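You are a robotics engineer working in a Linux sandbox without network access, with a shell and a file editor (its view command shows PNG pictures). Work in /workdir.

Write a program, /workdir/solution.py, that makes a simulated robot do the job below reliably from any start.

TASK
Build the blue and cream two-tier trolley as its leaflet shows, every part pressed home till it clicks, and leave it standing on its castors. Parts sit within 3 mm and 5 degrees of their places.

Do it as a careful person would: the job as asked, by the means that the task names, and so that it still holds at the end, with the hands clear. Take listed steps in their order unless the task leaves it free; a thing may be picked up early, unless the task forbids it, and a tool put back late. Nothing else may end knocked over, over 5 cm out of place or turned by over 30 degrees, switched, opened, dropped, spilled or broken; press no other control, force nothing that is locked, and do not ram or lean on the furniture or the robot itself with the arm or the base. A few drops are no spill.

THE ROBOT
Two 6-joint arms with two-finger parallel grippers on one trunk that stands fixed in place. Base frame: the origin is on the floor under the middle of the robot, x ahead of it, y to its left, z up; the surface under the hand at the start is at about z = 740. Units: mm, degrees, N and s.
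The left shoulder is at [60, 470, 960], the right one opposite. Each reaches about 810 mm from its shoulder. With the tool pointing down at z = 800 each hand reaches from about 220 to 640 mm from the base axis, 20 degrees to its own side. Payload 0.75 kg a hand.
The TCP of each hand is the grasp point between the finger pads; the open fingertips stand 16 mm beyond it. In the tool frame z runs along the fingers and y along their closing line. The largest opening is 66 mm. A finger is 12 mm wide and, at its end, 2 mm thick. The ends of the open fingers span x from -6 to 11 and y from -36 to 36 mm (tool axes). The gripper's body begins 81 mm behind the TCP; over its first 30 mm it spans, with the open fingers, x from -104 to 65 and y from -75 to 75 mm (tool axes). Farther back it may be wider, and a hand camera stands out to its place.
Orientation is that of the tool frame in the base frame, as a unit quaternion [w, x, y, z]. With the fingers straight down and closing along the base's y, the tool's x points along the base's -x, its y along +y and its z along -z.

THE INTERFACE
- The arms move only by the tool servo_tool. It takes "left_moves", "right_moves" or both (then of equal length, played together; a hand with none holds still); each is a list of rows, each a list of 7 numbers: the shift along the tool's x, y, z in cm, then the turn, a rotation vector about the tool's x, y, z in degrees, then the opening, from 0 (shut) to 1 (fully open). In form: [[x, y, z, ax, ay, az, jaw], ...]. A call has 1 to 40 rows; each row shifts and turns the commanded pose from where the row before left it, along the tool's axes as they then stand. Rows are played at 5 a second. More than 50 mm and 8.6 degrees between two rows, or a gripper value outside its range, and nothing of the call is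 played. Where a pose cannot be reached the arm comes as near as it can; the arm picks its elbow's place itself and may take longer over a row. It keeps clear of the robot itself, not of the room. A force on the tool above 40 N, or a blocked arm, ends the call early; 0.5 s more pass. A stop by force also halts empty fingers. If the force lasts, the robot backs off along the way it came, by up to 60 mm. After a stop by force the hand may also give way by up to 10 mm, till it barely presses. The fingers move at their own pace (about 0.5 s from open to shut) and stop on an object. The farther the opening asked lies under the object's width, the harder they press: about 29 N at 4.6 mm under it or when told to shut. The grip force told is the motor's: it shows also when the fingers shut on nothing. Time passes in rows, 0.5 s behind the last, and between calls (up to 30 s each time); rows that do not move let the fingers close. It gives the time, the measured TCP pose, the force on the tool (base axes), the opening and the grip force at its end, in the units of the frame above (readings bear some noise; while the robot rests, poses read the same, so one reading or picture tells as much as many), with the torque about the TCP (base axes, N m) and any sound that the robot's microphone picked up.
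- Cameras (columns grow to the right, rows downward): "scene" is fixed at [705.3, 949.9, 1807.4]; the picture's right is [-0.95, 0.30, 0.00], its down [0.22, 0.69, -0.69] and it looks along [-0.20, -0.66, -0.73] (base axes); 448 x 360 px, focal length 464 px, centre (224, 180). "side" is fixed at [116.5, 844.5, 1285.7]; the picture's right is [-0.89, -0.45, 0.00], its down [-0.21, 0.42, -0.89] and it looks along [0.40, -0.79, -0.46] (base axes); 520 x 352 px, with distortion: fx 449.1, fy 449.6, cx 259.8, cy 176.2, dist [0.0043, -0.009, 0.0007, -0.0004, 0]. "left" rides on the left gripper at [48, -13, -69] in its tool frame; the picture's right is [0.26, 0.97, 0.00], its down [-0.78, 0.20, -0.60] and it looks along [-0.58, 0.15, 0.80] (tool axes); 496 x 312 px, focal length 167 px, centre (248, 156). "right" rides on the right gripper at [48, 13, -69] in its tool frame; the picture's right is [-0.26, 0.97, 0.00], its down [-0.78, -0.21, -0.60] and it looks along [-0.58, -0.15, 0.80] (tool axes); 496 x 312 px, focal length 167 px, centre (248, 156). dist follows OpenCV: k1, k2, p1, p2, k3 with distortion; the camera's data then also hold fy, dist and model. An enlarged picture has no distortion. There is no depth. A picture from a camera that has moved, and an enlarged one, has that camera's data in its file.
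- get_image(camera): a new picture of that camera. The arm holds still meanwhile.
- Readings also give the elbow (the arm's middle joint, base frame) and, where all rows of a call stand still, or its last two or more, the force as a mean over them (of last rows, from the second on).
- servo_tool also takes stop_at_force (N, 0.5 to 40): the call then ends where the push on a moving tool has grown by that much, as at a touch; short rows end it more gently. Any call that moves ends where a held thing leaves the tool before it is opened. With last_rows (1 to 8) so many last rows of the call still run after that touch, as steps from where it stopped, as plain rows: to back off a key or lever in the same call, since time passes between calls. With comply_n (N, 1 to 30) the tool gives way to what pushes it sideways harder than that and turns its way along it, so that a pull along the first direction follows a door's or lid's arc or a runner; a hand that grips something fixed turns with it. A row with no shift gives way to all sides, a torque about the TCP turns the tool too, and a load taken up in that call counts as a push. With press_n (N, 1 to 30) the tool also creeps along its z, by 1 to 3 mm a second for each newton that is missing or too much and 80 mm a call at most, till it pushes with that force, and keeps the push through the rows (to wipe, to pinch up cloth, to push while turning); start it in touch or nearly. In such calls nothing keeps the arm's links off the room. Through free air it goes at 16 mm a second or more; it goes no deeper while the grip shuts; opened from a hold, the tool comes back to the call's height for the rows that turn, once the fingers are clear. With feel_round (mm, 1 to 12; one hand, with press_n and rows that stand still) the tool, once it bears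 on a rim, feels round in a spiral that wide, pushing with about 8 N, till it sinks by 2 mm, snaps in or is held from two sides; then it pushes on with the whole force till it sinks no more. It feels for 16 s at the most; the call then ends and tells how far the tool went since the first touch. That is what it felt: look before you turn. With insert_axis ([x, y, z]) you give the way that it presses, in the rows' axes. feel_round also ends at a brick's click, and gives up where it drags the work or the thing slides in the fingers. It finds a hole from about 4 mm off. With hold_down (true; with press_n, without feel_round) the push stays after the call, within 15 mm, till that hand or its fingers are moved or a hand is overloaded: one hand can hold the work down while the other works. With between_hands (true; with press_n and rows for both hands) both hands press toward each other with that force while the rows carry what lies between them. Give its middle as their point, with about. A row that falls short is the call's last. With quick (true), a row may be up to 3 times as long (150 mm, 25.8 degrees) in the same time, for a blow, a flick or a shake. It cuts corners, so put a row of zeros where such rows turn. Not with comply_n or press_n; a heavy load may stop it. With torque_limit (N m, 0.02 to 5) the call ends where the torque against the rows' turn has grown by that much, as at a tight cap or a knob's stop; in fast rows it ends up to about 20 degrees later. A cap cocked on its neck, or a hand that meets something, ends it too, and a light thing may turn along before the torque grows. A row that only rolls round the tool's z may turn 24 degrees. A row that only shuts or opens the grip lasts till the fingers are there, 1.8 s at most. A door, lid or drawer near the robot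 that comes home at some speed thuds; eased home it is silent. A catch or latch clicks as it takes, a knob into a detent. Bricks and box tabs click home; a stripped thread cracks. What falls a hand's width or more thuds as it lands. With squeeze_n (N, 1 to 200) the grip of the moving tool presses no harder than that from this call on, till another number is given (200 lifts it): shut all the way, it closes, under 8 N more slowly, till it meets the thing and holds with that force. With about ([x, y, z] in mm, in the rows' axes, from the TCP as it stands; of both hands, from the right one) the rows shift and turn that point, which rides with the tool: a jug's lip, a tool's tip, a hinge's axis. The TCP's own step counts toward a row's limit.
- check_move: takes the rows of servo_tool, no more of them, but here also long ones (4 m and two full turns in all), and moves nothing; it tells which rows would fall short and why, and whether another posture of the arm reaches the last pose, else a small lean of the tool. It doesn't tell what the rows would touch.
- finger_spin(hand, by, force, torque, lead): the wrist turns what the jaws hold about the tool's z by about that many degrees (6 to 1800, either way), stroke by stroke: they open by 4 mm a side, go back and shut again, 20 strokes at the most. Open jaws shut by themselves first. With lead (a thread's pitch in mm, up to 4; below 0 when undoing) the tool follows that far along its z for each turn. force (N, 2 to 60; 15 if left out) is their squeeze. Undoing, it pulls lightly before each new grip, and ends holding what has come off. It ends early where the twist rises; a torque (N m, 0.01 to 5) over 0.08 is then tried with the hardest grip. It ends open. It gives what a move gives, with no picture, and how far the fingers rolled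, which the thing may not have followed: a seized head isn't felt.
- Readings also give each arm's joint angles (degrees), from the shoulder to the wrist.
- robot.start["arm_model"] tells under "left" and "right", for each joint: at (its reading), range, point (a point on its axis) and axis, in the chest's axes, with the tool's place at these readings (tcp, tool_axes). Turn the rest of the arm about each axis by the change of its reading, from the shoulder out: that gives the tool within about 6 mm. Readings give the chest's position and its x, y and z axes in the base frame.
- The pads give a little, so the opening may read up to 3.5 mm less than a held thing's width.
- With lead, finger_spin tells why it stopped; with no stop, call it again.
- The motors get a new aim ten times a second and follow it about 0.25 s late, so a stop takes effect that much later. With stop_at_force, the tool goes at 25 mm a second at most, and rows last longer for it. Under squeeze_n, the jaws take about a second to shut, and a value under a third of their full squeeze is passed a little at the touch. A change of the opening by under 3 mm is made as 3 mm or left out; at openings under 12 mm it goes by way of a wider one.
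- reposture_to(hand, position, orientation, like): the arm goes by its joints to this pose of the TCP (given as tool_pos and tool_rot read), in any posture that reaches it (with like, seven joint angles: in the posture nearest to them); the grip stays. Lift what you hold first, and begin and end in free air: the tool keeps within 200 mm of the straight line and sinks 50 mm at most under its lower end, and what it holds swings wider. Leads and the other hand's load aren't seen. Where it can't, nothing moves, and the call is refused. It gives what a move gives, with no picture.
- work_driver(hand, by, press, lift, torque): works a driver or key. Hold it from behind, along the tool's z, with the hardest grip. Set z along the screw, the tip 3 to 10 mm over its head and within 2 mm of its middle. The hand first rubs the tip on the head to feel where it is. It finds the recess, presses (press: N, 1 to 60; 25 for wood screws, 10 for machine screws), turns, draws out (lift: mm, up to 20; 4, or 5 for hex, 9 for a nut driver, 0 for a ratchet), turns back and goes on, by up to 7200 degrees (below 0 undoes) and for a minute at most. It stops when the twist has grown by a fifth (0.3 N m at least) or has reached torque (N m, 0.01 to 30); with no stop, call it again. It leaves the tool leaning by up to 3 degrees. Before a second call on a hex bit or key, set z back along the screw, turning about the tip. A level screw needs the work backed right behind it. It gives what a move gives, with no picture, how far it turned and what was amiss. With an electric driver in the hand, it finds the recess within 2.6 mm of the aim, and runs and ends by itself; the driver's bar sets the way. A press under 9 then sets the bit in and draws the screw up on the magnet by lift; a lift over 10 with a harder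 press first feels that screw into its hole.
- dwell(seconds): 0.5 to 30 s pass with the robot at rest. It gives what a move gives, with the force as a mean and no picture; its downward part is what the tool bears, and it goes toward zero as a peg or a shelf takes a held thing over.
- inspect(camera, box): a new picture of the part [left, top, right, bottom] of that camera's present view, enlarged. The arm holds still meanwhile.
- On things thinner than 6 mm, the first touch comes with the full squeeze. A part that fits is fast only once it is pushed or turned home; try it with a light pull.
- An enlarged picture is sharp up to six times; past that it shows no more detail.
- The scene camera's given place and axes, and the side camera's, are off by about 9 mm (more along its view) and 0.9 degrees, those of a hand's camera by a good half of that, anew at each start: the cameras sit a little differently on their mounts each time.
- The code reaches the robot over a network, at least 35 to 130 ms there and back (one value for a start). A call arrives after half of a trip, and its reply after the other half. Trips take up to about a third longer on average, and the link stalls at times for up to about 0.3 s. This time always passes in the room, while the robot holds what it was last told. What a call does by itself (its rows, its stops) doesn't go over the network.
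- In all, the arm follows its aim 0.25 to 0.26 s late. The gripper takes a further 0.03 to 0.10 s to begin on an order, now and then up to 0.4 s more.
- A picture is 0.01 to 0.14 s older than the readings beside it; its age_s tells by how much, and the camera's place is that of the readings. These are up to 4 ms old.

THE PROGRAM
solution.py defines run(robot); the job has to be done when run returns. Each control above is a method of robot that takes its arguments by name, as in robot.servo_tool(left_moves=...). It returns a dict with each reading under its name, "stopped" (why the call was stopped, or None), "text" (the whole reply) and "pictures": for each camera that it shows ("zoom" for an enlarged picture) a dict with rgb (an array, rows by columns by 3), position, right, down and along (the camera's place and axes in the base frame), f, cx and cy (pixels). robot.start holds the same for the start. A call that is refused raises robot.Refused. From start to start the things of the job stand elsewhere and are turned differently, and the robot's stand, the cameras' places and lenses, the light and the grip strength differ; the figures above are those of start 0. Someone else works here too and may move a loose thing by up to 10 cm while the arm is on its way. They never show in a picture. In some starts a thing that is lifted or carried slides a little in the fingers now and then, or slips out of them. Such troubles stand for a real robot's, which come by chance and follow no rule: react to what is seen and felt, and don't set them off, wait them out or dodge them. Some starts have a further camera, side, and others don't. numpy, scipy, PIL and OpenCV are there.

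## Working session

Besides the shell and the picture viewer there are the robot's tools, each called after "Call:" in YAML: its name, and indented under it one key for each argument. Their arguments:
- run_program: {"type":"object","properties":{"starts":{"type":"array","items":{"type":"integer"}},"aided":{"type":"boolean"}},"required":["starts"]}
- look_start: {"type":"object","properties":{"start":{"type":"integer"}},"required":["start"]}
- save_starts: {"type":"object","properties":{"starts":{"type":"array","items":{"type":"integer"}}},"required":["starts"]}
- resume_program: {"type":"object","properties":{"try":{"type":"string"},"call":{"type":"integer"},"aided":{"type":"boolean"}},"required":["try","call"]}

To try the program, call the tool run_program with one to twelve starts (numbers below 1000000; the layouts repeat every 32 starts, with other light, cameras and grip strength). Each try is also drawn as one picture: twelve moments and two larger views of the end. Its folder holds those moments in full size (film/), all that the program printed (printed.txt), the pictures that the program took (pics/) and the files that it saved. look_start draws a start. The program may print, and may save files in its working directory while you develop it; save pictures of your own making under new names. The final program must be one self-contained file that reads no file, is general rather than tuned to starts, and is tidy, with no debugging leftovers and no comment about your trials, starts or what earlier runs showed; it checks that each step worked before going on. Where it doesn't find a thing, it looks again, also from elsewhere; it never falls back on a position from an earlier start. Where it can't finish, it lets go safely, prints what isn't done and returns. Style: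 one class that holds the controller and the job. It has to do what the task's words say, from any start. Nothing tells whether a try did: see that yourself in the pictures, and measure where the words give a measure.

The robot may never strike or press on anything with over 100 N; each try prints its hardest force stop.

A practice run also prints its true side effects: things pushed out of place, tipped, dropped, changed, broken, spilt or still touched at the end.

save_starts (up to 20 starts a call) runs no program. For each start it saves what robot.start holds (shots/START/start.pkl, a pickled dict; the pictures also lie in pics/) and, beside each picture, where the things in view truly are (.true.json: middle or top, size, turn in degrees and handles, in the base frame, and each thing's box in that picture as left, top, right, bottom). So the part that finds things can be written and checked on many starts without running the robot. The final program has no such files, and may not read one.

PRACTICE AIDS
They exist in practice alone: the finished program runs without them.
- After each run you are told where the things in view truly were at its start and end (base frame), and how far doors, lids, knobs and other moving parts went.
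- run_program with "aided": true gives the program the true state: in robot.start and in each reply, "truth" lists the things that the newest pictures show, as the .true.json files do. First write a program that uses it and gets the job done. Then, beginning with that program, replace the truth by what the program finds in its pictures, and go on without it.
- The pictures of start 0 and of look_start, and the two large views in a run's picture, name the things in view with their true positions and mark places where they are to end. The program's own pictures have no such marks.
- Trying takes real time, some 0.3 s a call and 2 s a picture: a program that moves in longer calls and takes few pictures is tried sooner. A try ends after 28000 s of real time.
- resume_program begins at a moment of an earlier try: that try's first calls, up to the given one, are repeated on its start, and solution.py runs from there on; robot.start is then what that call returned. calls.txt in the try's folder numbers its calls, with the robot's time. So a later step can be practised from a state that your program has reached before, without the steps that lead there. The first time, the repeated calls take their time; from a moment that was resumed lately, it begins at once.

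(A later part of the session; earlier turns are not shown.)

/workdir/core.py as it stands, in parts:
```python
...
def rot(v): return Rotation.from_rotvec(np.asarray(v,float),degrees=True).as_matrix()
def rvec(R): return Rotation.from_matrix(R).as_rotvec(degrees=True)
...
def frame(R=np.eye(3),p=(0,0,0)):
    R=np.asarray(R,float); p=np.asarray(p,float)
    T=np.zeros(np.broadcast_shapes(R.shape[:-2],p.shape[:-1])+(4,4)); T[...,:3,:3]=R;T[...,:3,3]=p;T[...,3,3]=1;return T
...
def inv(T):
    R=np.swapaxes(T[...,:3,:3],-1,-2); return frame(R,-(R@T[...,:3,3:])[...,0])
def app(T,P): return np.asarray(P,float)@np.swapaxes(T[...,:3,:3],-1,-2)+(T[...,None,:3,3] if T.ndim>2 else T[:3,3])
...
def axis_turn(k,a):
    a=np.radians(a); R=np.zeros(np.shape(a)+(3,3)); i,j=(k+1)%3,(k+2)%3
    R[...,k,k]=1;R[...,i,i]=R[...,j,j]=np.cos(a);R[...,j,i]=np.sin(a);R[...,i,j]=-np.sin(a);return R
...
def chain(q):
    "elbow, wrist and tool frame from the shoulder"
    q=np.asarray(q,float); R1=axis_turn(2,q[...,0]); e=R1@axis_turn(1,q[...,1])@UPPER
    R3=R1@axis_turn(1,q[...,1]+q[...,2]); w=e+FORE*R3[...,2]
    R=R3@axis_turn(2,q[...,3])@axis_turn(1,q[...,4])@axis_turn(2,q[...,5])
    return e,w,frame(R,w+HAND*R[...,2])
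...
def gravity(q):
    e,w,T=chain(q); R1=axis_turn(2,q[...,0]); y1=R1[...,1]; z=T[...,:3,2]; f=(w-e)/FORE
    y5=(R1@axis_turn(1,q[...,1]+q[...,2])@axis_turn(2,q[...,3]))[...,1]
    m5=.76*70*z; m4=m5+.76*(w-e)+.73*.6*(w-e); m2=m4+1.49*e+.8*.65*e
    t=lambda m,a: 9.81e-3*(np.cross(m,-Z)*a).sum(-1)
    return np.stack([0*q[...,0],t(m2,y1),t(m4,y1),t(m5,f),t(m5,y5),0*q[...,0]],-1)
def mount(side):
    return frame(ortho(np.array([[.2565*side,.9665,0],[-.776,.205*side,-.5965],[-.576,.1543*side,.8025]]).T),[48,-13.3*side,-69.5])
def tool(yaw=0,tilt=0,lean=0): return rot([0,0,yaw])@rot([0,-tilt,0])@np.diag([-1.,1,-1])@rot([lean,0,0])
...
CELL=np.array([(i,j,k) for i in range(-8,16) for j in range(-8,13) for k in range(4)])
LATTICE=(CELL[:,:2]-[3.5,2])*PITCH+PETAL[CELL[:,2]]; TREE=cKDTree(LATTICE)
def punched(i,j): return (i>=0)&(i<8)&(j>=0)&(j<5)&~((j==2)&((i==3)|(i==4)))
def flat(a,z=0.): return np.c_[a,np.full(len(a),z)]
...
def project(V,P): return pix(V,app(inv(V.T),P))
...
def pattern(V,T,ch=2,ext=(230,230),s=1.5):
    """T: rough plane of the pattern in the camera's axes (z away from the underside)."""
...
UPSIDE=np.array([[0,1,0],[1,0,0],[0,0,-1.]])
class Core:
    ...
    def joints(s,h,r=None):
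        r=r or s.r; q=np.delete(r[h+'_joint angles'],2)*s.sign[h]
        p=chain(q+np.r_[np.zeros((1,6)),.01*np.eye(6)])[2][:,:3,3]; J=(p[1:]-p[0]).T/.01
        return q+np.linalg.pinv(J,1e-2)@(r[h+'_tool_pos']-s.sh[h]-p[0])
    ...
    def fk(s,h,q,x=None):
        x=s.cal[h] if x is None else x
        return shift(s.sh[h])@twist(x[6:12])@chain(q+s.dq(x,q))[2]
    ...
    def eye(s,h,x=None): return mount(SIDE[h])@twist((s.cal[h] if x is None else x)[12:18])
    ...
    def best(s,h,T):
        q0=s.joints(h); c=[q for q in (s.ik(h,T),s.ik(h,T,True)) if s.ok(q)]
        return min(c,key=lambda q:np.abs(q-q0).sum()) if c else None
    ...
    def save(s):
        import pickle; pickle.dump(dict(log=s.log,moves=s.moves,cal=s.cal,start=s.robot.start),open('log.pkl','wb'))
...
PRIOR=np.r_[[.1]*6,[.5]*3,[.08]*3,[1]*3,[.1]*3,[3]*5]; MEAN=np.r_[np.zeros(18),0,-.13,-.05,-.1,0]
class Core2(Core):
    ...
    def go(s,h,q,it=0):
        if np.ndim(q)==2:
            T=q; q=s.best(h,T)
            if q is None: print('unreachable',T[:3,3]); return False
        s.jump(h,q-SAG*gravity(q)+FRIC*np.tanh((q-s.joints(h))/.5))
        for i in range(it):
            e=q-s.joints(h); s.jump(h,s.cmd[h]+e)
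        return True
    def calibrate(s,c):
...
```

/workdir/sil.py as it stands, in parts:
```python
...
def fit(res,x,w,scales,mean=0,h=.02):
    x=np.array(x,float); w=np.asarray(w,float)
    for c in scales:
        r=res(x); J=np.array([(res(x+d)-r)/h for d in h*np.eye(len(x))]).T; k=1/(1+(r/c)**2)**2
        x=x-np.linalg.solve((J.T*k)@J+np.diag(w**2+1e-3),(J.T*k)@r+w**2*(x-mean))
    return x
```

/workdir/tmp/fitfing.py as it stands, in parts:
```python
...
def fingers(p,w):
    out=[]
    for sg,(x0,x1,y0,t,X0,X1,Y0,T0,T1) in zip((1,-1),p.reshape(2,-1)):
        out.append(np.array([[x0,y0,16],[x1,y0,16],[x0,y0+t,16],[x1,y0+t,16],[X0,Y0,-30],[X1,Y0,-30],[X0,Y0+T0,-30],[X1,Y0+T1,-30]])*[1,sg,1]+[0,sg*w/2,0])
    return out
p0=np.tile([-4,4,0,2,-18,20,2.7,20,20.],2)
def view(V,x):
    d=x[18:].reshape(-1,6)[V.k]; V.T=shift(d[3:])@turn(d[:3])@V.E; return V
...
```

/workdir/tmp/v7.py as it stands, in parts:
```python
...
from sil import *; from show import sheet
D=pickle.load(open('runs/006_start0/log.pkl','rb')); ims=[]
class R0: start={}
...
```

View /workdir/tmp/a.png

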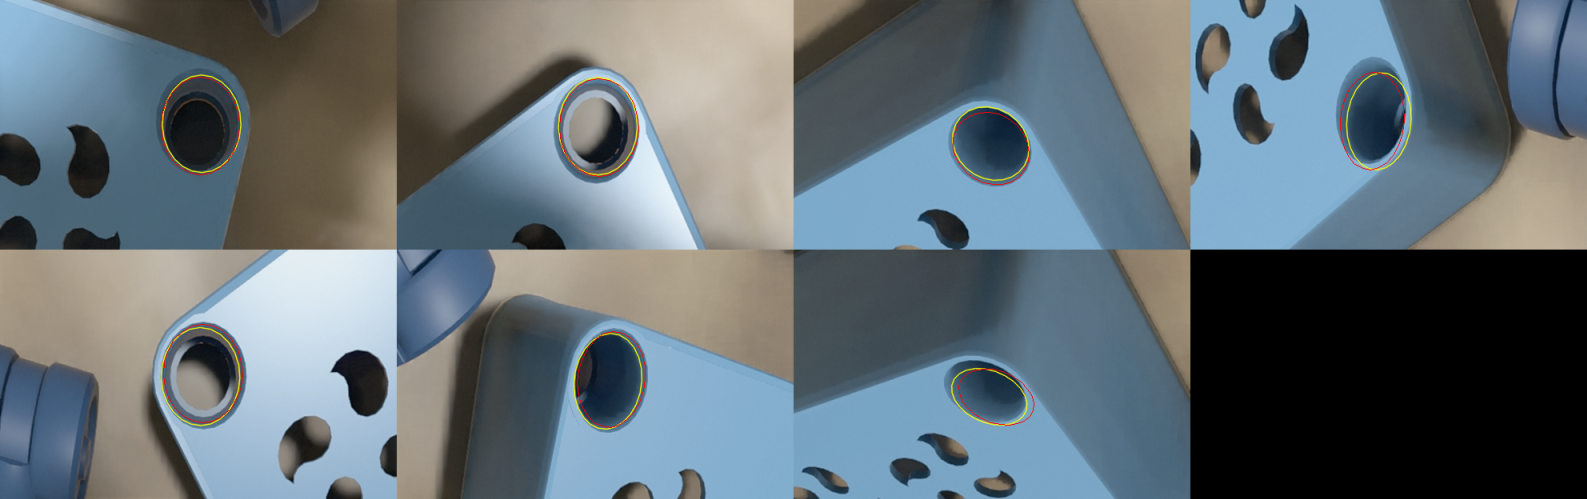

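```bash
cd /workdir; cat > solution.py <<'E'
import sys; sys.path.insert(0,'/workdir')
from core import *
def run(robot):
    s=Core2(robot)
    T=[t for t in robot.start['truth'] if t['name']=='blue trolley tray'][0]; c=np.array(T['centre'])
    rng=np.random.default_rng(2)
    s.calibrate(c); h='left'; n=0
    while n<70:
        R=tool(rng.uniform(-180,180),rng.uniform(-25,25),rng.uniform(-25,25)) if n<15 else tool(rng.uniform(-75,-15),rng.uniform(35,100),0)@rot([0,0,rng.uniform(-150,150)])
        T=frame(R,c+[rng.uniform(-180,-20),rng.uniform(-20,250),rng.uniform(110,260)])
        q=s.best(h,T)
        if q is None or (n>=15 and n%2 and q[4]>0): continue
        V=Record(T=T@s.eye(h),f=167,c=np.array([248,156])); uv=project(V,app(s.tray,flat(LATTICE[punched(CELL[:,0],CELL[:,1])])))
        if ((np.abs(uv[:,0]-248)<240)&(uv[:,1]>5)&(uv[:,1]<130)).sum()<70 or (V.T[:3,3]-c)[2]<.45*np.linalg.norm(V.T[:3,3]-c): continue
        path=chain(np.linspace(s.joints(h),q,12))[2]; pts=app(path,[[0,0,16],[-105,0,-110],[60,0,-80],[0,75,-90],[0,-75,-90]])+s.sh[h]
        if pts[...,2].min()<830 or pts[...,0].max()>c[0]+70: continue
        try: s.go(h,q)
        except robot.Refused as e: print('refused',e); continue
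        s.view(h,tag='more'); n+=1
    s.save()
E
python3 - <<'E'
s=open('tmp/fitfing.py').read()
s=s.replace("zip((1,-1),p.reshape(2,-1))","zip((1,-1),[p[:9]]*2)").replace("[-4,4,0,2,-18,20,2.7,20,20.]","[-2,9,0,1.5,-17,18,3.3,20,18.]")
open('tmp/fitfing.py','w').write(s)
E
python3 tmp/fitfing.py
```

```text
[[ -1.68  16.04  -4.27  -2.32 -18.4    9.29   4.65  20.    26.23]
 [ -2.     9.     0.     1.5  -17.    18.     3.3   20.    18.  ]] 0.6664401912004048
[[ 0.    0.   -0.09 -0.23  0.33 -0.77]
 [-0.   -0.    0.1   0.33 -0.24  0.31]
 [ 0.   -0.    0.04 -0.34 -0.12 -0.62]
 [ 0.    0.   -0.01  0.01  0.02  0.02]
 [-0.    0.   -0.13 -0.03  0.83 -0.6 ]
 [ 0.   -0.   -0.04  0.26 -0.31  0.24]]
[array([-0.23, -0.07, -2.97]), array([1.65, 0.5 , 0.7 ]), array([2.33, 0.66, 1.39]), array([ -1.94,  -2.44, -10.15]), array([ 2.28, -5.36,  8.47]), array([-5.97, -1.95,  0.09])]
```

Call:
run_program:
  starts: [0,3]
  aided: true

```text
start 0: the program ran to its end; ended at 318 s after 278 calls; force stops 0; side effects: none; picture: runs/007_start0/film.png
truly, at the start (base frame, mm): blue trolley tray middle [500.0, 10.0, 757.0], turned -90.0 degrees; blue castor middle [653.0, 357.0, 749.0], turned -80.0 degrees; blue castor middle [557.0, 454.0, 749.0], turned -161.0 degrees; blue castor middle [470.0, 187.0, 749.0], turned -168.0 degrees; blue castor middle [366.0, 138.0, 749.0], turned -135.0 degrees; cream tube middle [520.0, 388.0, 762.0], turned -90.0 degrees; cream tube middle [520.0, 343.0, 762.0], turned -90.0 degrees; cream tube middle [520.0, 298.0, 762.0], turned -90.0 degrees; cream tube middle [520.0, 253.0, 762.0], turned -90.0 degrees; cream trolley tray middle [480.0, -361.0, 757.0], turned -6.0 degrees; blue end cap middle [575.0, 190.0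, 749.0], turned 80.0 degrees; blue end cap middle [374.0, 17.0, 749.0], turned -43.0 degrees; blue end cap middle [395.0, -175.0, 749.0], turned 48.0 degrees; blue end cap middle [269.0, -2.0, 749.0], turned 119.0 degrees; fourth blue castor swivel middle [382.0, 154.0, 755.0], turned to 0.3 degrees (shut 0.0, open 360.0); fourth blue castor wheel middle [386.0, 158.0, 756.0], turned to -2.8 degrees (shut 0.0, open 360.0)
truly, at the end (base frame, mm): blue trolley tray middle [500.0, 10.0, 757.0], turned -90.0 degrees; blue castor middle [653.0, 357.0, 749.0], turned -80.0 degrees; blue castor middle [557.0, 454.0, 749.0], turned -161.0 degrees; blue castor middle [470.0, 187.0, 749.0], turned -168.0 degrees; blue castor middle [366.0, 138.0, 749.0], turned -135.0 degrees; cream tube middle [520.0, 388.0, 762.0], turned -90.0 degrees; cream tube middle [520.0, 343.0, 762.0], turned -90.0 degrees; cream tube middle [520.0, 298.0, 762.0], turned -90.0 degrees; cream tube middle [520.0, 253.0, 762.0], turned -90.0 degrees; cream trolley tray middle [480.0, -361.0, 757.0], turned -6.0 degrees; blue end cap middle [575.0, 190.0, 749.0], turned 80.0 degrees; blue end cap middle [374.0, 17.0, 749.0], turned -43.0 degrees; blue end cap middle [395.0, -175.0, 749.0], turned 48.0 degrees; blue end cap middle [269.0, -2.0, 749.0], turned 119.0 degrees; third blue castor swivel middle [491.0, 192.0, 755.0], turned to 0.3 degrees (shut 0.0, open 360.0); third blue castor wheel middle [497.0, 194.0, 756.0], turned to -1.9 degrees (shut 0.0, open 360.0)
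truly, parts that move: fourth blue castor swivel turns from 0 (shut) to 360 (open) degrees: 0.3 at the start, 0.3 to 0.3 on the way, 0.3 at the end; fourth blue castor wheel turns from 0 (shut) to 360 (open) degrees: -2.8 at the start, -2.8 to -2.8 on the way, -2.8 at the end; third blue castor swivel turns from 0 (shut) to 360 (open) degrees: 0.3 at the start, 0.3 to 0.3 on the way, 0.3 at the end; third blue castor wheel turns from 0 (shut) to 360 (open) degrees: -1.9 at the start, -1.9 to -1.9 on the way, -1.9 at the end
left 9 rms 0.20
right 8 rms 0.18

start 3: the program ran to its end; ended at 315 s after 278 calls; force stops 0; side effects: none; picture: runs/007_start3/film.png
truly, at the start (base frame, mm): blue trolley tray middle [500.0, 60.0, 757.0], turned -90.0 degrees; blue castor middle [330.0, 157.0, 749.0], turned 35.0 degrees; blue castor middle [295.0, 193.0, 752.0], turned -2.0 degrees; blue castor middle [287.0, 371.0, 749.0], turned 89.0 degrees; blue castor middle [415.0, 481.0, 749.0], turned 25.0 degrees; cream tube middle [600.0, 473.0, 762.0], turned -101.0 degrees; cream tube middle [591.0, 429.0, 762.0], turned -101.0 degrees; cream tube middle [582.0, 385.0, 762.0], turned -101.0 degrees; cream tube middle [573.0, 341.0, 762.0], turned -101.0 degrees; cream trolley tray middle [515.0, -365.0, 757.0], turned 76.0 degrees; blue end cap middle [383.0, 127.0, 749.0], turned -136.0 degrees; blue end cap middle [275.0, -146.0, 749.0], turned -50.0 degrees; blue end cap middle [528.0, -169.0, 749.0], turned 97.0 degrees; blue end cap middle [377.0, -55.0, 749.0], turned -151.0 degrees; first blue castor swivel middle [312.0, 145.0, 755.0], turned to -0.1 degrees (shut 0.0, open 360.0); first blue castor wheel middle [307.0, 141.0, 756.0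], turned to -8.0 degrees (shut 0.0, open 360.0)
truly, at the end (base frame, mm): blue trolley tray middle [500.0, 60.0, 757.0], turned -90.0 degrees; blue castor middle [330.0, 157.0, 749.0], turned 35.0 degrees; blue castor middle [295.0, 193.0, 752.0], turned -2.0 degrees; blue castor middle [287.0, 371.0, 749.0], turned 89.0 degrees; blue castor middle [415.0, 481.0, 749.0], turned 25.0 degrees; cream tube middle [600.0, 473.0, 762.0], turned -101.0 degrees; cream tube middle [591.0, 429.0, 762.0], turned -101.0 degrees; cream tube middle [582.0, 385.0, 762.0], turned -101.0 degrees; cream tube middle [573.0, 341.0, 762.0], turned -101.0 degrees; cream trolley tray middle [515.0, -365.0, 757.0], turned 76.0 degrees; blue end cap middle [383.0, 127.0, 749.0], turned -136.0 degrees; blue end cap middle [275.0, -146.0, 749.0], turned -50.0 degrees; blue end cap middle [528.0, -169.0, 749.0], turned 97.0 degrees; blue end cap middle [377.0, -55.0, 749.0], turned -151.0 degrees; first blue castor swivel middle [312.0, 145.0, 755.0], turned to -0.1 degrees (shut 0.0, open 360.0); first blue castor wheel middle [307.0, 141.0, 756.0], turned to -8.0 degrees (shut 0.0, open 360.0)
truly, parts that move: first blue castor swivel turns from 0 (shut) to 360 (open) degrees: -0.1 at the start, -0.1 to -0.1 on the way, -0.1 at the end; first blue castor wheel turns from 0 (shut) to 360 (open) degrees: -8 at the start, -8 to -8 on the way, -8 at the end; third blue castor wheel turns from 0 (shut) to 360 (open) degrees: -1.9 at the start, -1.9 to -1.9 on the way, -1.9 at the end; second blue castor swivel turns from 0 (shut) to 360 (open) degrees: 5 at the start, 5 to 5 on the way, 5 at the end; second blue castor wheel turns from 0 (shut) to 360 (open) degrees: 10.8 at the start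, 10.8 to 10.8 on the way, 10.8 at the end; third blue castor swivel turns from 0 (shut) to 360 (open) degrees: 0.3 at the start, 0.3 to 0.3 on the way, 0.3 at the end
left 10 rms 0.19
right 10 rms 0.19
```

```bash
cd /workdir; cat > tmp/fit3.py <<'E'
import sys,pickle,time; sys.path.insert(0,'.')
from sil import *
class R0: start={}
s=Core(R0); h='left'
for run in sys.argv[1:]:
    D=pickle.load(open(run+'/log.pkl','rb')); s.cal=D['cal']
    t=[t for t in D['start']['truth'] if t['name']=='blue trolley tray'][0]; W=frame(UPSIDE,[t['centre'][0],t['centre'][1],774])
    S=[]; mv=[m for m in D['moves'] if m['h']==h]
    for V in D['log']:
        if V.cam==h:
            f=pattern(V,inv(s.fk(h,V.q)@s.eye(h))@W)
            m=min(mv,key=lambda m:np.abs(m['q2']-V.q).sum())
            if f and f.n>40 and f.margin>1.: S.append((V.q,W@inv(f.T),np.sign(m['q2']-m['q0']),f))
    Q,C,Dr=(np.array([a[i] for a in S]) for i in range(3)); G=gravity(Q); tip=inv(mount(1))
    R=chain(Q)[2][:,:3,:3]; G6=R[:,2,1]; G5=(np.cross(R[:,:,0],-Z)*(axis_turn(2,Q[:,0])@axis_turn(1,Q[:,1]+Q[:,2])@axis_turn(2,Q[:,3]))[:,:,1]).sum(1)
    r=np.radians(Q)
    def err(x,terms):
        dq=np.zeros_like(Q); k=23; Cs=C; e=s.eye(h,x[:23])
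        for t in terms:
            if t=='back': dq+=x[k:k+6]*np.tanh(np.c_[0*G6,G[:,1:5],.1*G6]/.05); k+=6
            if t=='dir': dq+=x[k:k+6]*Dr; k+=6
            if t=='gain': dq+=x[k:k+6]*(r-r.mean(0)); k+=6
            if t=='ecc': dq+=x[k:k+6]*np.sin(r)+x[k+6:k+12]*np.cos(r); k+=12
            if t=='com': dq[:,5]+=x[k]*G6; dq[:,4]+=x[k+1]*G5; k+=2
            if t=='scale': Cs=C.copy(); Cs[:,:3,3]=W[:3,3]+(C[:,:3,3]-W[:3,3])*(1+x[k]/100); k+=1
        Cm=s.fk(h,Q+dq,x[:23])@e
        return np.c_[(Cm@tip-Cs@tip)[:,:3,3],4*rvec(Cm[:,:3,:3]@np.swapaxes(C[:,:3,:3],1,2))]
    N=dict(back=6,dir=6,gain=6,ecc=12,com=2,scale=1)
    E=err(s.cal[h],[]); print(run,len(S),'10 views:',np.sqrt((E**2).mean(0)),np.abs(E).max(0))
    for terms in([],['back'],['dir'],['gain'],['ecc'],['com'],['scale'],['back','dir','gain','com','scale']):
        n=sum(N[t] for t in terms); x=fit(lambda x:err(x,terms).ravel(),np.r_[s.cal[h],np.zeros(n)],np.r_[PRIOR[:18],[.5]*(5+n)],[2]*5); E=err(x,terms)
        print(terms,np.sqrt((E**2).mean(0)),np.abs(E).max().round(2),x[18:22],x[23:])
E
python3 tmp/fit3.py runs/007_start0 runs/007_start3
```

```text
runs/007_start0 80 10 views: [0.98 1.24 0.86 0.58 0.74 0.77] [2.18 5.25 2.43 2.28 1.47 2.71]
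[] [0.47 0.88 0.52 0.43 0.33 0.45] 4.7 [ 0.   -0.06 -0.02 -0.01] []
['back'] [0.47 0.88 0.52 0.43 0.33 0.45] 4.71 [ 0.   -0.06 -0.02 -0.04] [ 0.    0.06  0.05 -0.    0.01 -0.  ]
['dir'] [0.49 0.83 0.49 0.43 0.32 0.46] 4.67 [ 0.   -0.05 -0.01 -0.  ] [ 0.02  0.01  0.02 -0.01  0.01  0.  ]
['gain'] [0.49 0.67 0.45 0.43 0.33 0.46] 4.14 [0.02 0.01 0.16 0.06] [ 0.23  0.25  0.35 -0.03  0.14  0.  ]
['ecc'] [0.48 0.66 0.42 0.42 0.3  0.45] 4.07 [ 0.06 -0.02  0.09  0.09] [ 0.04 -0.09 -0.1  -0.03  0.15 -0.    0.3  -0.27 -0.36 -0.07 -0.08  0.  ]
['com'] [0.47 0.88 0.52 0.43 0.32 0.46] 4.74 [ 0.   -0.06 -0.02 -0.  ] [-0.   -0.03]
['scale'] [0.48 0.66 0.47 0.42 0.33 0.45] 4.02 [ 0.   -0.02  0.01  0.01] [-0.63]
['back', 'dir', 'gain', 'com', 'scale'] [0.49 0.65 0.45 0.43 0.31 0.45] 4.06 [ 0.01 -0.01  0.09  0.1 ] [ 0.    0.    0.    0.01 -0.03 -0.07  0.01  0.01  0.01  0.    0.   -0.    0.    0.02  0.05 -0.03  0.02  0.    0.09 -0.01 -0.54]
runs/007_start3 80 10 views: [0.51 0.52 0.57 0.3  0.39 0.34] [1.33 1.62 1.68 1.04 1.45 2.15]
[] [0.35 0.47 0.29 0.19 0.22 0.33] 2.33 [ 0.   -0.03 -0.04 -0.02] []
['back'] [0.35 0.47 0.29 0.19 0.22 0.33] 2.34 [ 0.   -0.04  0.02 -0.06] [ 0.    0.04  0.03 -0.01  0.02 -0.  ]
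['dir'] [0.35 0.44 0.29 0.19 0.22 0.33] 2.38 [ 0.   -0.03  0.01 -0.01] [ 0.01  0.01  0.02  0.    0.01 -0.01]
['gain'] [0.25 0.24 0.22 0.22 0.24 0.34] 2.37 [ 0.02  0.03  0.08 -0.  ] [ 0.19  0.23  0.36  0.    0.11 -0.  ]
['ecc'] [0.25 0.24 0.22 0.21 0.21 0.35] 2.42 [0.05 0.02 0.06 0.03] [ 0.15  0.07 -0.11  0.    0.12 -0.01  0.11 -0.11 -0.39 -0.05 -0.09 -0.01]
['com'] [0.35 0.47 0.29 0.19 0.22 0.33] 2.29 [ 0.   -0.03 -0.03 -0.  ] [-0.   -0.03]
['scale'] [0.23 0.22 0.22 0.19 0.21 0.33] 2.31 [ 0.   -0.01  0.03 -0.01] [-0.65]
['back', 'dir', 'gain', 'com', 'scale'] [0.22 0.21 0.22 0.19 0.21 0.32] 2.29 [0.01 0.   0.19 0.04] [ 0.    0.    0.   -0.02 -0.02 -0.01  0.    0.    0.    0.    0.   -0.01  0.   -0.    0.04 -0.01 -0.01  0.    0.02 -0.02 -0.6 ]
```

```bash
cd /workdir && ls -la && cat core.py
```

```text
total 80
drwxr-xr-x  8 agent agent  4096 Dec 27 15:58 .
drwxr-xr-x 22 root  root   4096 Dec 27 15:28 ..
drwxr-xr-x  2 agent agent  4096 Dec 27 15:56 __pycache__
-rw-r--r--  1 agent agent 12806 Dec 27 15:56 core.py
-rw-r--r--  1 agent agent  3387 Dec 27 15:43 dev.py
-rw-r--r--  1 agent agent   521 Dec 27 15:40 mont.py
drwxr-xr-x  2 agent agent  4096 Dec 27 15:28 pics
drwxr-xr-x 13 agent agent  4096 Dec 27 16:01 runs
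drwxr-xr-x 22 agent agent  4096 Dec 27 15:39 shots
-rw-r--r--  1 agent agent   797 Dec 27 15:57 show.py
-rw-r--r--  1 agent agent  1825 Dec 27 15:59 sil.py
-rw-r--r--  1 agent agent  1230 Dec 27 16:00 solution.py
drwxr-xr-x  3 agent agent  4096 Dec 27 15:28 start0
drwxr-xr-x  2 agent agent  4096 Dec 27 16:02 tmp
-rw-r--r--  1 agent agent   726 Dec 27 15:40 truth.py
-rw-r--r--  1 agent agent  4036 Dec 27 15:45 vis0.py
import numpy as np, cv2
from types import SimpleNamespace as Record
from scipy.optimize import least_squares
from scipy.spatial import cKDTree
from scipy.spatial.transform import Rotation
np.set_printoptions(precision=2,suppress=True,linewidth=170)
HANDS=('left','right'); SIDE={'left':1,'right':-1}
X,Y,Z=np.eye(3)
def rot(v): return Rotation.from_rotvec(np.asarray(v,float),degrees=True).as_matrix()
def rvec(R): return Rotation.from_matrix(R).as_rotvec(degrees=True)
def unit(v): v=np.asarray(v,float); return v/np.linalg.norm(v,axis=-1,keepdims=True)
def frame(R=np.eye(3),p=(0,0,0)):
    R=np.asarray(R,float); p=np.asarray(p,float)
    T=np.zeros(np.broadcast_shapes(R.shape[:-2],p.shape[:-1])+(4,4)); T[...,:3,:3]=R;T[...,:3,3]=p;T[...,3,3]=1;return T
def shift(p): return frame(p=p)
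def turn(v): return frame(rot(v))
def twist(x): return frame(rot(x[:3]),x[3:6])
def inv(T):
    R=np.swapaxes(T[...,:3,:3],-1,-2); return frame(R,-(R@T[...,:3,3:])[...,0])
def app(T,P): return np.asarray(P,float)@np.swapaxes(T[...,:3,:3],-1,-2)+(T[...,None,:3,3] if T.ndim>2 else T[:3,3])
def ortho(R): u,_,vt=np.linalg.svd(R); return u@vt
def axis_turn(k,a):
    a=np.radians(a); R=np.zeros(np.shape(a)+(3,3)); i,j=(k+1)%3,(k+2)%3
    R[...,k,k]=1;R[...,i,i]=R[...,j,j]=np.cos(a);R[...,j,i]=np.sin(a);R[...,i,j]=-np.sin(a);return R
UPPER=np.array([59.55,0,300.]); FORE=300.; HAND=199.75
LIM=np.array([[-175,175],[-104,70],[2,178],[-175,175],[-105,126],[-175,175.]])
def chain(q):
    "elbow, wrist and tool frame from the shoulder"
    q=np.asarray(q,float); R1=axis_turn(2,q[...,0]); e=R1@axis_turn(1,q[...,1])@UPPER
    R3=R1@axis_turn(1,q[...,1]+q[...,2]); w=e+FORE*R3[...,2]
    R=R3@axis_turn(2,q[...,3])@axis_turn(1,q[...,4])@axis_turn(2,q[...,5])
    return e,w,frame(R,w+HAND*R[...,2])
def solve(T,flip=False):
    R=T[...,:3,:3]; w=T[...,:3,3]-HAND*R[...,2]; a=np.linalg.norm(UPPER); b=np.degrees(np.arctan2(UPPER[0],UPPER[2]))
    r=np.hypot(w[...,0],w[...,1]); d=np.hypot(r,w[...,2]); q1=np.degrees(np.arctan2(w[...,1],w[...,0]))
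    with np.errstate(invalid='ignore'):
        bend=np.degrees(np.arccos((d*d-a*a-FORE**2)/(2*a*FORE))); up=np.degrees(np.arccos((d*d+a*a-FORE**2)/(2*a*d)))
    q2=np.degrees(np.arctan2(r,w[...,2]))-up-b; q3=bend+b
    M=np.swapaxes(axis_turn(2,q1)@axis_turn(1,q2+q3),-1,-2)@R; s=-1 if flip else 1
    q5=np.degrees(np.arctan2(s*np.hypot(M[...,0,2],M[...,1,2]),M[...,2,2]))
    return np.stack([q1,q2,q3,np.degrees(np.arctan2(s*M[...,1,2],s*M[...,0,2])),q5,np.degrees(np.arctan2(s*M[...,2,1],-s*M[...,2,0]))],-1)
def gravity(q):
    e,w,T=chain(q); R1=axis_turn(2,q[...,0]); y1=R1[...,1]; z=T[...,:3,2]; f=(w-e)/FORE
    y5=(R1@axis_turn(1,q[...,1]+q[...,2])@axis_turn(2,q[...,3]))[...,1]
    m5=.76*70*z; m4=m5+.76*(w-e)+.73*.6*(w-e); m2=m4+1.49*e+.8*.65*e
    t=lambda m,a: 9.81e-3*(np.cross(m,-Z)*a).sum(-1)
    return np.stack([0*q[...,0],t(m2,y1),t(m4,y1),t(m5,f),t(m5,y5),0*q[...,0]],-1)
def mount(side):
    return frame(ortho(np.array([[.2565*side,.9665,0],[-.776,.205*side,-.5965],[-.576,.1543*side,.8025]]).T),[48,-13.3*side,-69.5])
def tool(yaw=0,tilt=0,lean=0): return rot([0,0,yaw])@rot([0,-tilt,0])@np.diag([-1.,1,-1])@rot([lean,0,0])
PITCH=np.array([34.,31.]); _a=np.radians(32.5+90*np.arange(4)); PETAL=9.19*np.c_[np.cos(_a),np.sin(_a)]
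CELL=np.array([(i,j,k) for i in range(-8,16) for j in range(-8,13) for k in range(4)])
LATTICE=(CELL[:,:2]-[3.5,2])*PITCH+PETAL[CELL[:,2]]; TREE=cKDTree(LATTICE)
def punched(i,j): return (i>=0)&(i<8)&(j>=0)&(j<5)&~((j==2)&((i==3)|(i==4)))
def flat(a,z=0.): return np.c_[a,np.full(len(a),z)]
def pix(V,Pc): return V.c+V.f*Pc[...,:2]/Pc[...,2:]
def project(V,P): return pix(V,app(inv(V.T),P))
def onto(V,T,uv):
    "pixels onto the plane z=0 of T (camera axes)"
    Ti=inv(T); d=flat((uv-V.c)/V.f,1)@Ti[:3,:3].T
    return (Ti[:3,3]-d*(Ti[2,3]/d[:,2:]))[:,:2]
def pnp(V,P,uv,T):
    K=np.array([[V.f,0,V.c[0]],[0,V.f,V.c[1]],[0,0,1.]])
    r,t=cv2.solvePnPRefineLM(flat(P),np.ascontiguousarray(uv),K,None,cv2.Rodrigues(T[:3,:3])[0],T[:3,3].reshape(3,1).copy())
    return frame(cv2.Rodrigues(r)[0],t.ravel())
def rectify(V,T,ext,s):
    u,v=np.meshgrid(np.arange(-ext[0],ext[0],1/s,dtype=np.float32),np.arange(-ext[1],ext[1],1/s,dtype=np.float32))
    T=T.astype(np.float32); x,y,z=(T[i,0]*u+T[i,1]*v+T[i,3] for i in range(3)); zz=np.maximum(z,1)
    mu,mv=(np.float32(V.c[0]-.5)+np.float32(V.f)*x/zz),(np.float32(V.c[1]-.5)+np.float32(V.f)*y/zz); H,W=V.rgb.shape[:2]
    ok=(z>20)&(mu>0)&(mu<W-1)&(mv>0)&(mv<H-1)
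    return cv2.remap(V.rgb,np.clip(mu,-1,W),np.clip(mv,-1,H),cv2.INTER_LINEAR,borderMode=cv2.BORDER_REPLICATE).astype(np.float32),ok
def pattern(V,T,ch=2,ext=(230,230),s=1.5):
    """T: rough plane of the pattern in the camera's axes (z away from the underside)."""
    r,ok=rectify(V,T,ext,s); b=cv2.GaussianBlur(r[...,ch],(0,0),.7)
    dark=1-b/(cv2.morphologyEx(b,cv2.MORPH_CLOSE,np.ones((int(11*s)|1,)*2))+1)
    _,_,st,c=cv2.connectedComponentsWithStats(((dark>.22)|~ok).astype(np.uint8),connectivity=4)
    c=c[(st[:,4]>22*s*s)&(st[:,4]<100*s*s)&(st[:,2:4].max(1)<17*s)]/s-ext
    if len(c)<12: return None
    uv=pix(V,app(T,flat(c))); t=cKDTree(c); best=None
    dens=np.array([len(x) for x in t.query_ball_point(c,36)])*(np.abs(t.query(c,3)[0][:,1:]-13).max(1)<2.5)
    for seed in np.argsort(-dens)[:8]:
        if best is not None and (best[0][seed] or best[0].sum()>.7*len(c)): continue
        near=np.array(t.query_ball_point(c[seed],42)); z=(c[near]-c[seed])@[1,1j]; top=(1e9,)
        for nb in t.query(c[seed],3)[1][1:]:
            for k in (0,1):
                j=np.flatnonzero((CELL==[3,2,k]).all(1))[0]
                for dk in (1,-1):
                    m=((PETAL[(k+dk)%4]-PETAL[k])@[1,1j])/((c[nb]-c[seed])@[1,1j]); w=z*m/abs(m)+LATTICE[j]@[1,1j]
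                    p=np.c_[w.real,w.imag]; dd,jj=TREE.query(p); g=dd<5
                    if g.sum()<8: continue
                    A=np.linalg.lstsq(flat(c[near][g],1),LATTICE[jj[g]],rcond=None)[0]; dd,jj=TREE.query(flat(c[near],1)@A)
                    e=np.minimum(dd,3).mean()+8*np.abs(np.linalg.svd(A[:2])[1]-1).sum()
                    if e<top[0] and (dd<3).sum()>=8: top=(e,near[dd<3],jj[dd<3],m/abs(m),j)
        if len(top)==1: continue
        T1=T@shift([*c[seed],0])@turn([0,0,-np.degrees(np.angle(top[3]))])@shift([*-LATTICE[top[4]],0])
        T1=pnp(V,LATTICE[top[2]],uv[top[1]],T1)
        for rad,tol in((60,3),(90,3),(140,2.5),(400,2.5),(400,1.3)):
            dd,jj=TREE.query(onto(V,T1,uv)); g=(dd<tol)&(np.linalg.norm(c-c[seed],axis=1)<rad)
            if g.sum()<8: break
            T1=pnp(V,LATTICE[jj[g]],uv[g],T1)
        else:
            if best is None or g.sum()>best[0].sum(): best=(g,jj,T1)
    if best is None: return None
    g,jj,T1=best; I=CELL[jj[g]]; guess=app(inv(T1),T[:3,3])[:2]
    sc=sorted([(punched(I[:,0]-a,I[:,1]-b).sum()-np.linalg.norm(PITCH*[a,b]-guess)/25,a,b) for a in range(-5,6) for b in range(-4,5)],reverse=True)
    _,a,b=sc[0]; k=punched(I[:,0]-a,I[:,1]-b); P=LATTICE[jj[g]][k]-PITCH*[a,b]; uv=uv[g][k]
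    T1=pnp(V,P,uv,T1@shift([*(PITCH*[a,b]),0])); rms=np.sqrt(((onto(V,T1,uv)-P)**2).sum(1).mean())
    if T1[:3,0]@T[:3,0]<0: T1=T1@turn([0,0,180]); P=-P
    return Record(T=T1,n=int(k.sum()),margin=sc[0][0]-sc[1][0],rms=rms,P=P,uv=uv)
UPSIDE=np.array([[0,1,0],[1,0,0],[0,0,-1.]])
class Core:
    def __init__(s,robot):
        s.robot=robot; s.r=robot.start; s.log=[]; s.moves=[]
        s.sign={'left':np.array([-1,1,1,-1,1,-1.]),'right':np.ones(6)}
        s.sh={h:np.array(robot.start['arm_model'][h]['point'][1])+[0,0,960] for h in HANDS} if 'arm_model' in robot.start else {h:np.array([60,470*SIDE[h],960.]) for h in HANDS}
        s.cal={h:np.zeros(23) for h in HANDS}; s.jaw={h:1 for h in HANDS}; s.cmd={h:None for h in HANDS}
    def joints(s,h,r=None):
        r=r or s.r; q=np.delete(r[h+'_joint angles'],2)*s.sign[h]
        p=chain(q+np.r_[np.zeros((1,6)),.01*np.eye(6)])[2][:,:3,3]; J=(p[1:]-p[0]).T/.01
        return q+np.linalg.pinv(J,1e-2)@(r[h+'_tool_pos']-s.sh[h]-p[0])
    def dq(s,x,q): return x[:6]+np.r_[0,x[18:22],0]*gravity(q)
    def fk(s,h,q,x=None):
        x=s.cal[h] if x is None else x
        return shift(s.sh[h])@twist(x[6:12])@chain(q+s.dq(x,q))[2]
    def ik(s,h,T,flip=False):
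        x=s.cal[h]; q=solve(inv(shift(s.sh[h])@twist(x[6:12]))@T,flip); return q-s.dq(x,q-x[:6])
    def eye(s,h,x=None): return mount(SIDE[h])@twist((s.cal[h] if x is None else x)[12:18])
    def pose(s,h): return s.fk(h,s.joints(h))
    def ok(s,q,m=3): return ((q>LIM[:,0]+m)&(q<LIM[:,1]-m)).all(-1)&(q[...,2]>28)
    def best(s,h,T):
        q0=s.joints(h); c=[q for q in (s.ik(h,T),s.ik(h,T,True)) if s.ok(q)]
        return min(c,key=lambda q:np.abs(q-q0).sum()) if c else None
    def jump(s,h,q):
        T=chain(q)[2]; w=Rotation.from_matrix(T[:3,:3]).as_quat(); t0=s.r['t']; q0=s.joints(h)
        s.r=s.robot.reposture_to(hand=h,position=(T[:3,3]+s.sh[h]).tolist(),orientation=[w[3],*w[:3]],like=np.insert(q*s.sign[h],2,0).tolist())
        s.cmd[h]=q; q1=s.joints(h); dt=s.r['t']-t0
        if s.r['stopped']: print('STOP',s.r['stopped'])
        s.r=s.robot.dwell(seconds=.5); s.moves.append(dict(h=h,q0=q0,cmd=q,q1=q1,q2=s.joints(h),dt=dt,F=s.r[h+'_ft_force']))
    def grip(s,h,j,**kw):
        s.jaw[h]=j; s.r=s.robot.servo_tool(**{h+'_moves':[[0,0,0,0,0,0,j]]*2},**kw)
    def view(s,cam,box=None,tag=''):
        z=s.robot.get_image(camera=cam) if box is None else s.robot.inspect(camera=cam,box=[int(b) for b in box])
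        P=next(iter(z['pictures'].values())); V=Record(rgb=P['rgb'],f=P['f'],c=np.array([P['cx'],P['cy']]),cam=cam,tag=tag,truth=z.get('truth'))
        if cam in HANDS: V.q=s.joints(cam); V.T=s.fk(cam,V.q)@s.eye(cam); V.w=s.r[cam+'_grip_width']
        else: V.T=frame(ortho(np.c_[P['right'],P['down'],P['along']]),P['position'])
        V.qs={h:s.joints(h) for h in HANDS}; V.ws={h:s.r[h+'_grip_width'] for h in HANDS}; s.log.append(V); return V
    def zoom(s,cam,P,size,tag=''):
        if cam in HANDS: T,f,W,H=s.pose(cam)@s.eye(cam),166.9,496,312
        else:
            B=s.robot.start['pictures'].get(cam) or s.robot.get_image(camera=cam)['pictures'][cam]; T=frame(np.c_[B['right'],B['down'],B['along']],B['position']); f=B['f']; H,W=B['rgb'].shape[:2]
        d=app(inv(T),P); hh=np.clip(size/2*f/d[2],H/12,H/2); hw=hh*W/H
        u=np.clip(W/2+f*d[0]/d[2],hw,W-hw); v=np.clip(H/2+f*d[1]/d[2],hh,H-hh)
        return s.view(cam,[u-hw,v-hh,u+hw,v+hh],tag)
    def aim(s,h,P,R,dist,ray=(-.25,0,.97)):
        return frame(R,np.asarray(P,float)-dist*R@unit(ray)-R@s.eye(h)[:3,3])
    def save(s):
        import pickle; pickle.dump(dict(log=s.log,moves=s.moves,cal=s.cal,start=s.robot.start),open('log.pkl','wb'))
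SAG=np.array([0,.15,.15,1.3,1.2,0]); FRIC=np.array([.2,.62,.42,.1,.1,.25])
PRIOR=np.r_[[.1]*6,[.5]*3,[.08]*3,[1]*3,[.1]*3,[3]*5]; MEAN=np.r_[np.zeros(18),0,-.13,-.05,-.1,0]
class Core2(Core):
    def __init__(s,robot):
        super().__init__(robot); s.cal={h:MEAN.copy() for h in HANDS}
        s.park={h:np.array([-20*SIDE[h],-10,100,0,80,-20*SIDE[h]]) for h in HANDS}
    def go(s,h,q,it=0):
        if np.ndim(q)==2:
            T=q; q=s.best(h,T)
            if q is None: print('unreachable',T[:3,3]); return False
        s.jump(h,q-SAG*gravity(q)+FRIC*np.tanh((q-s.joints(h))/.5))
        for i in range(it):
            e=q-s.joints(h); s.jump(h,s.cmd[h]+e)
        return True
    def calibrate(s,c):
        W=frame(UPSIDE,[c[0],c[1],774]); s.tray=W; s.calviews={}
        for h in HANDS: s.go(h,s.park[h])
        for h in HANDS:
            sg=SIDE[h]; S=[]; s.calviews[h]=[]
            for yaw,tilt,lean,dist in((0,0,0,230),(15,10,-20,260),(-30,25,-25,200),(-45,55,0,300),(-50,20,10,200),(-80,0,25,220),(-140,-15,15,240),(-100,-10,20,170),(-60,5,5,280),(-30,15,-5,170)):
                R=tool(yaw*sg,tilt,lean*sg); T=s.aim(h,c+[-30,sg*60,17],R,dist,(-.15,0,1)); T[2,3]=max(T[2,3],860); T[0,3]=min(T[0,3],c[0]-20)
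                for k in range(20):
                    q=s.best(h,T)
                    if q is not None and q[2]>38: break
                    T[:3,3]+=10*unit(s.sh[h]-T[:3,3])
                else: continue
                s.go(h,q); V=s.view(h,tag='cal'); f=pattern(V,inv(V.T)@W); s.calviews[h].append(V)
                if f and f.n>30 and f.margin>1.5: S.append((V.q,W@inv(f.T)))
            Q=np.array([a[0] for a in S]); C=np.array([a[1] for a in S]); tip=inv(mount(sg))
            def res(x):
                Cm=s.fk(h,Q,x)@s.eye(h,x)
                return np.r_[np.c_[(Cm@tip-C@tip)[:,:3,3],4*rvec(Cm[:,:3,:3]@np.swapaxes(C[:,:3,:3],1,2))].ravel(),(x-MEAN)*PRIOR]
            o=least_squares(res,MEAN,loss='soft_l1',f_scale=.6); s.cal[h]=o.x
            print(h,len(S),'rms %.2f'%np.sqrt((o.fun[:6*len(S)]**2).mean()))
            s.go(h,s.park[h])
```

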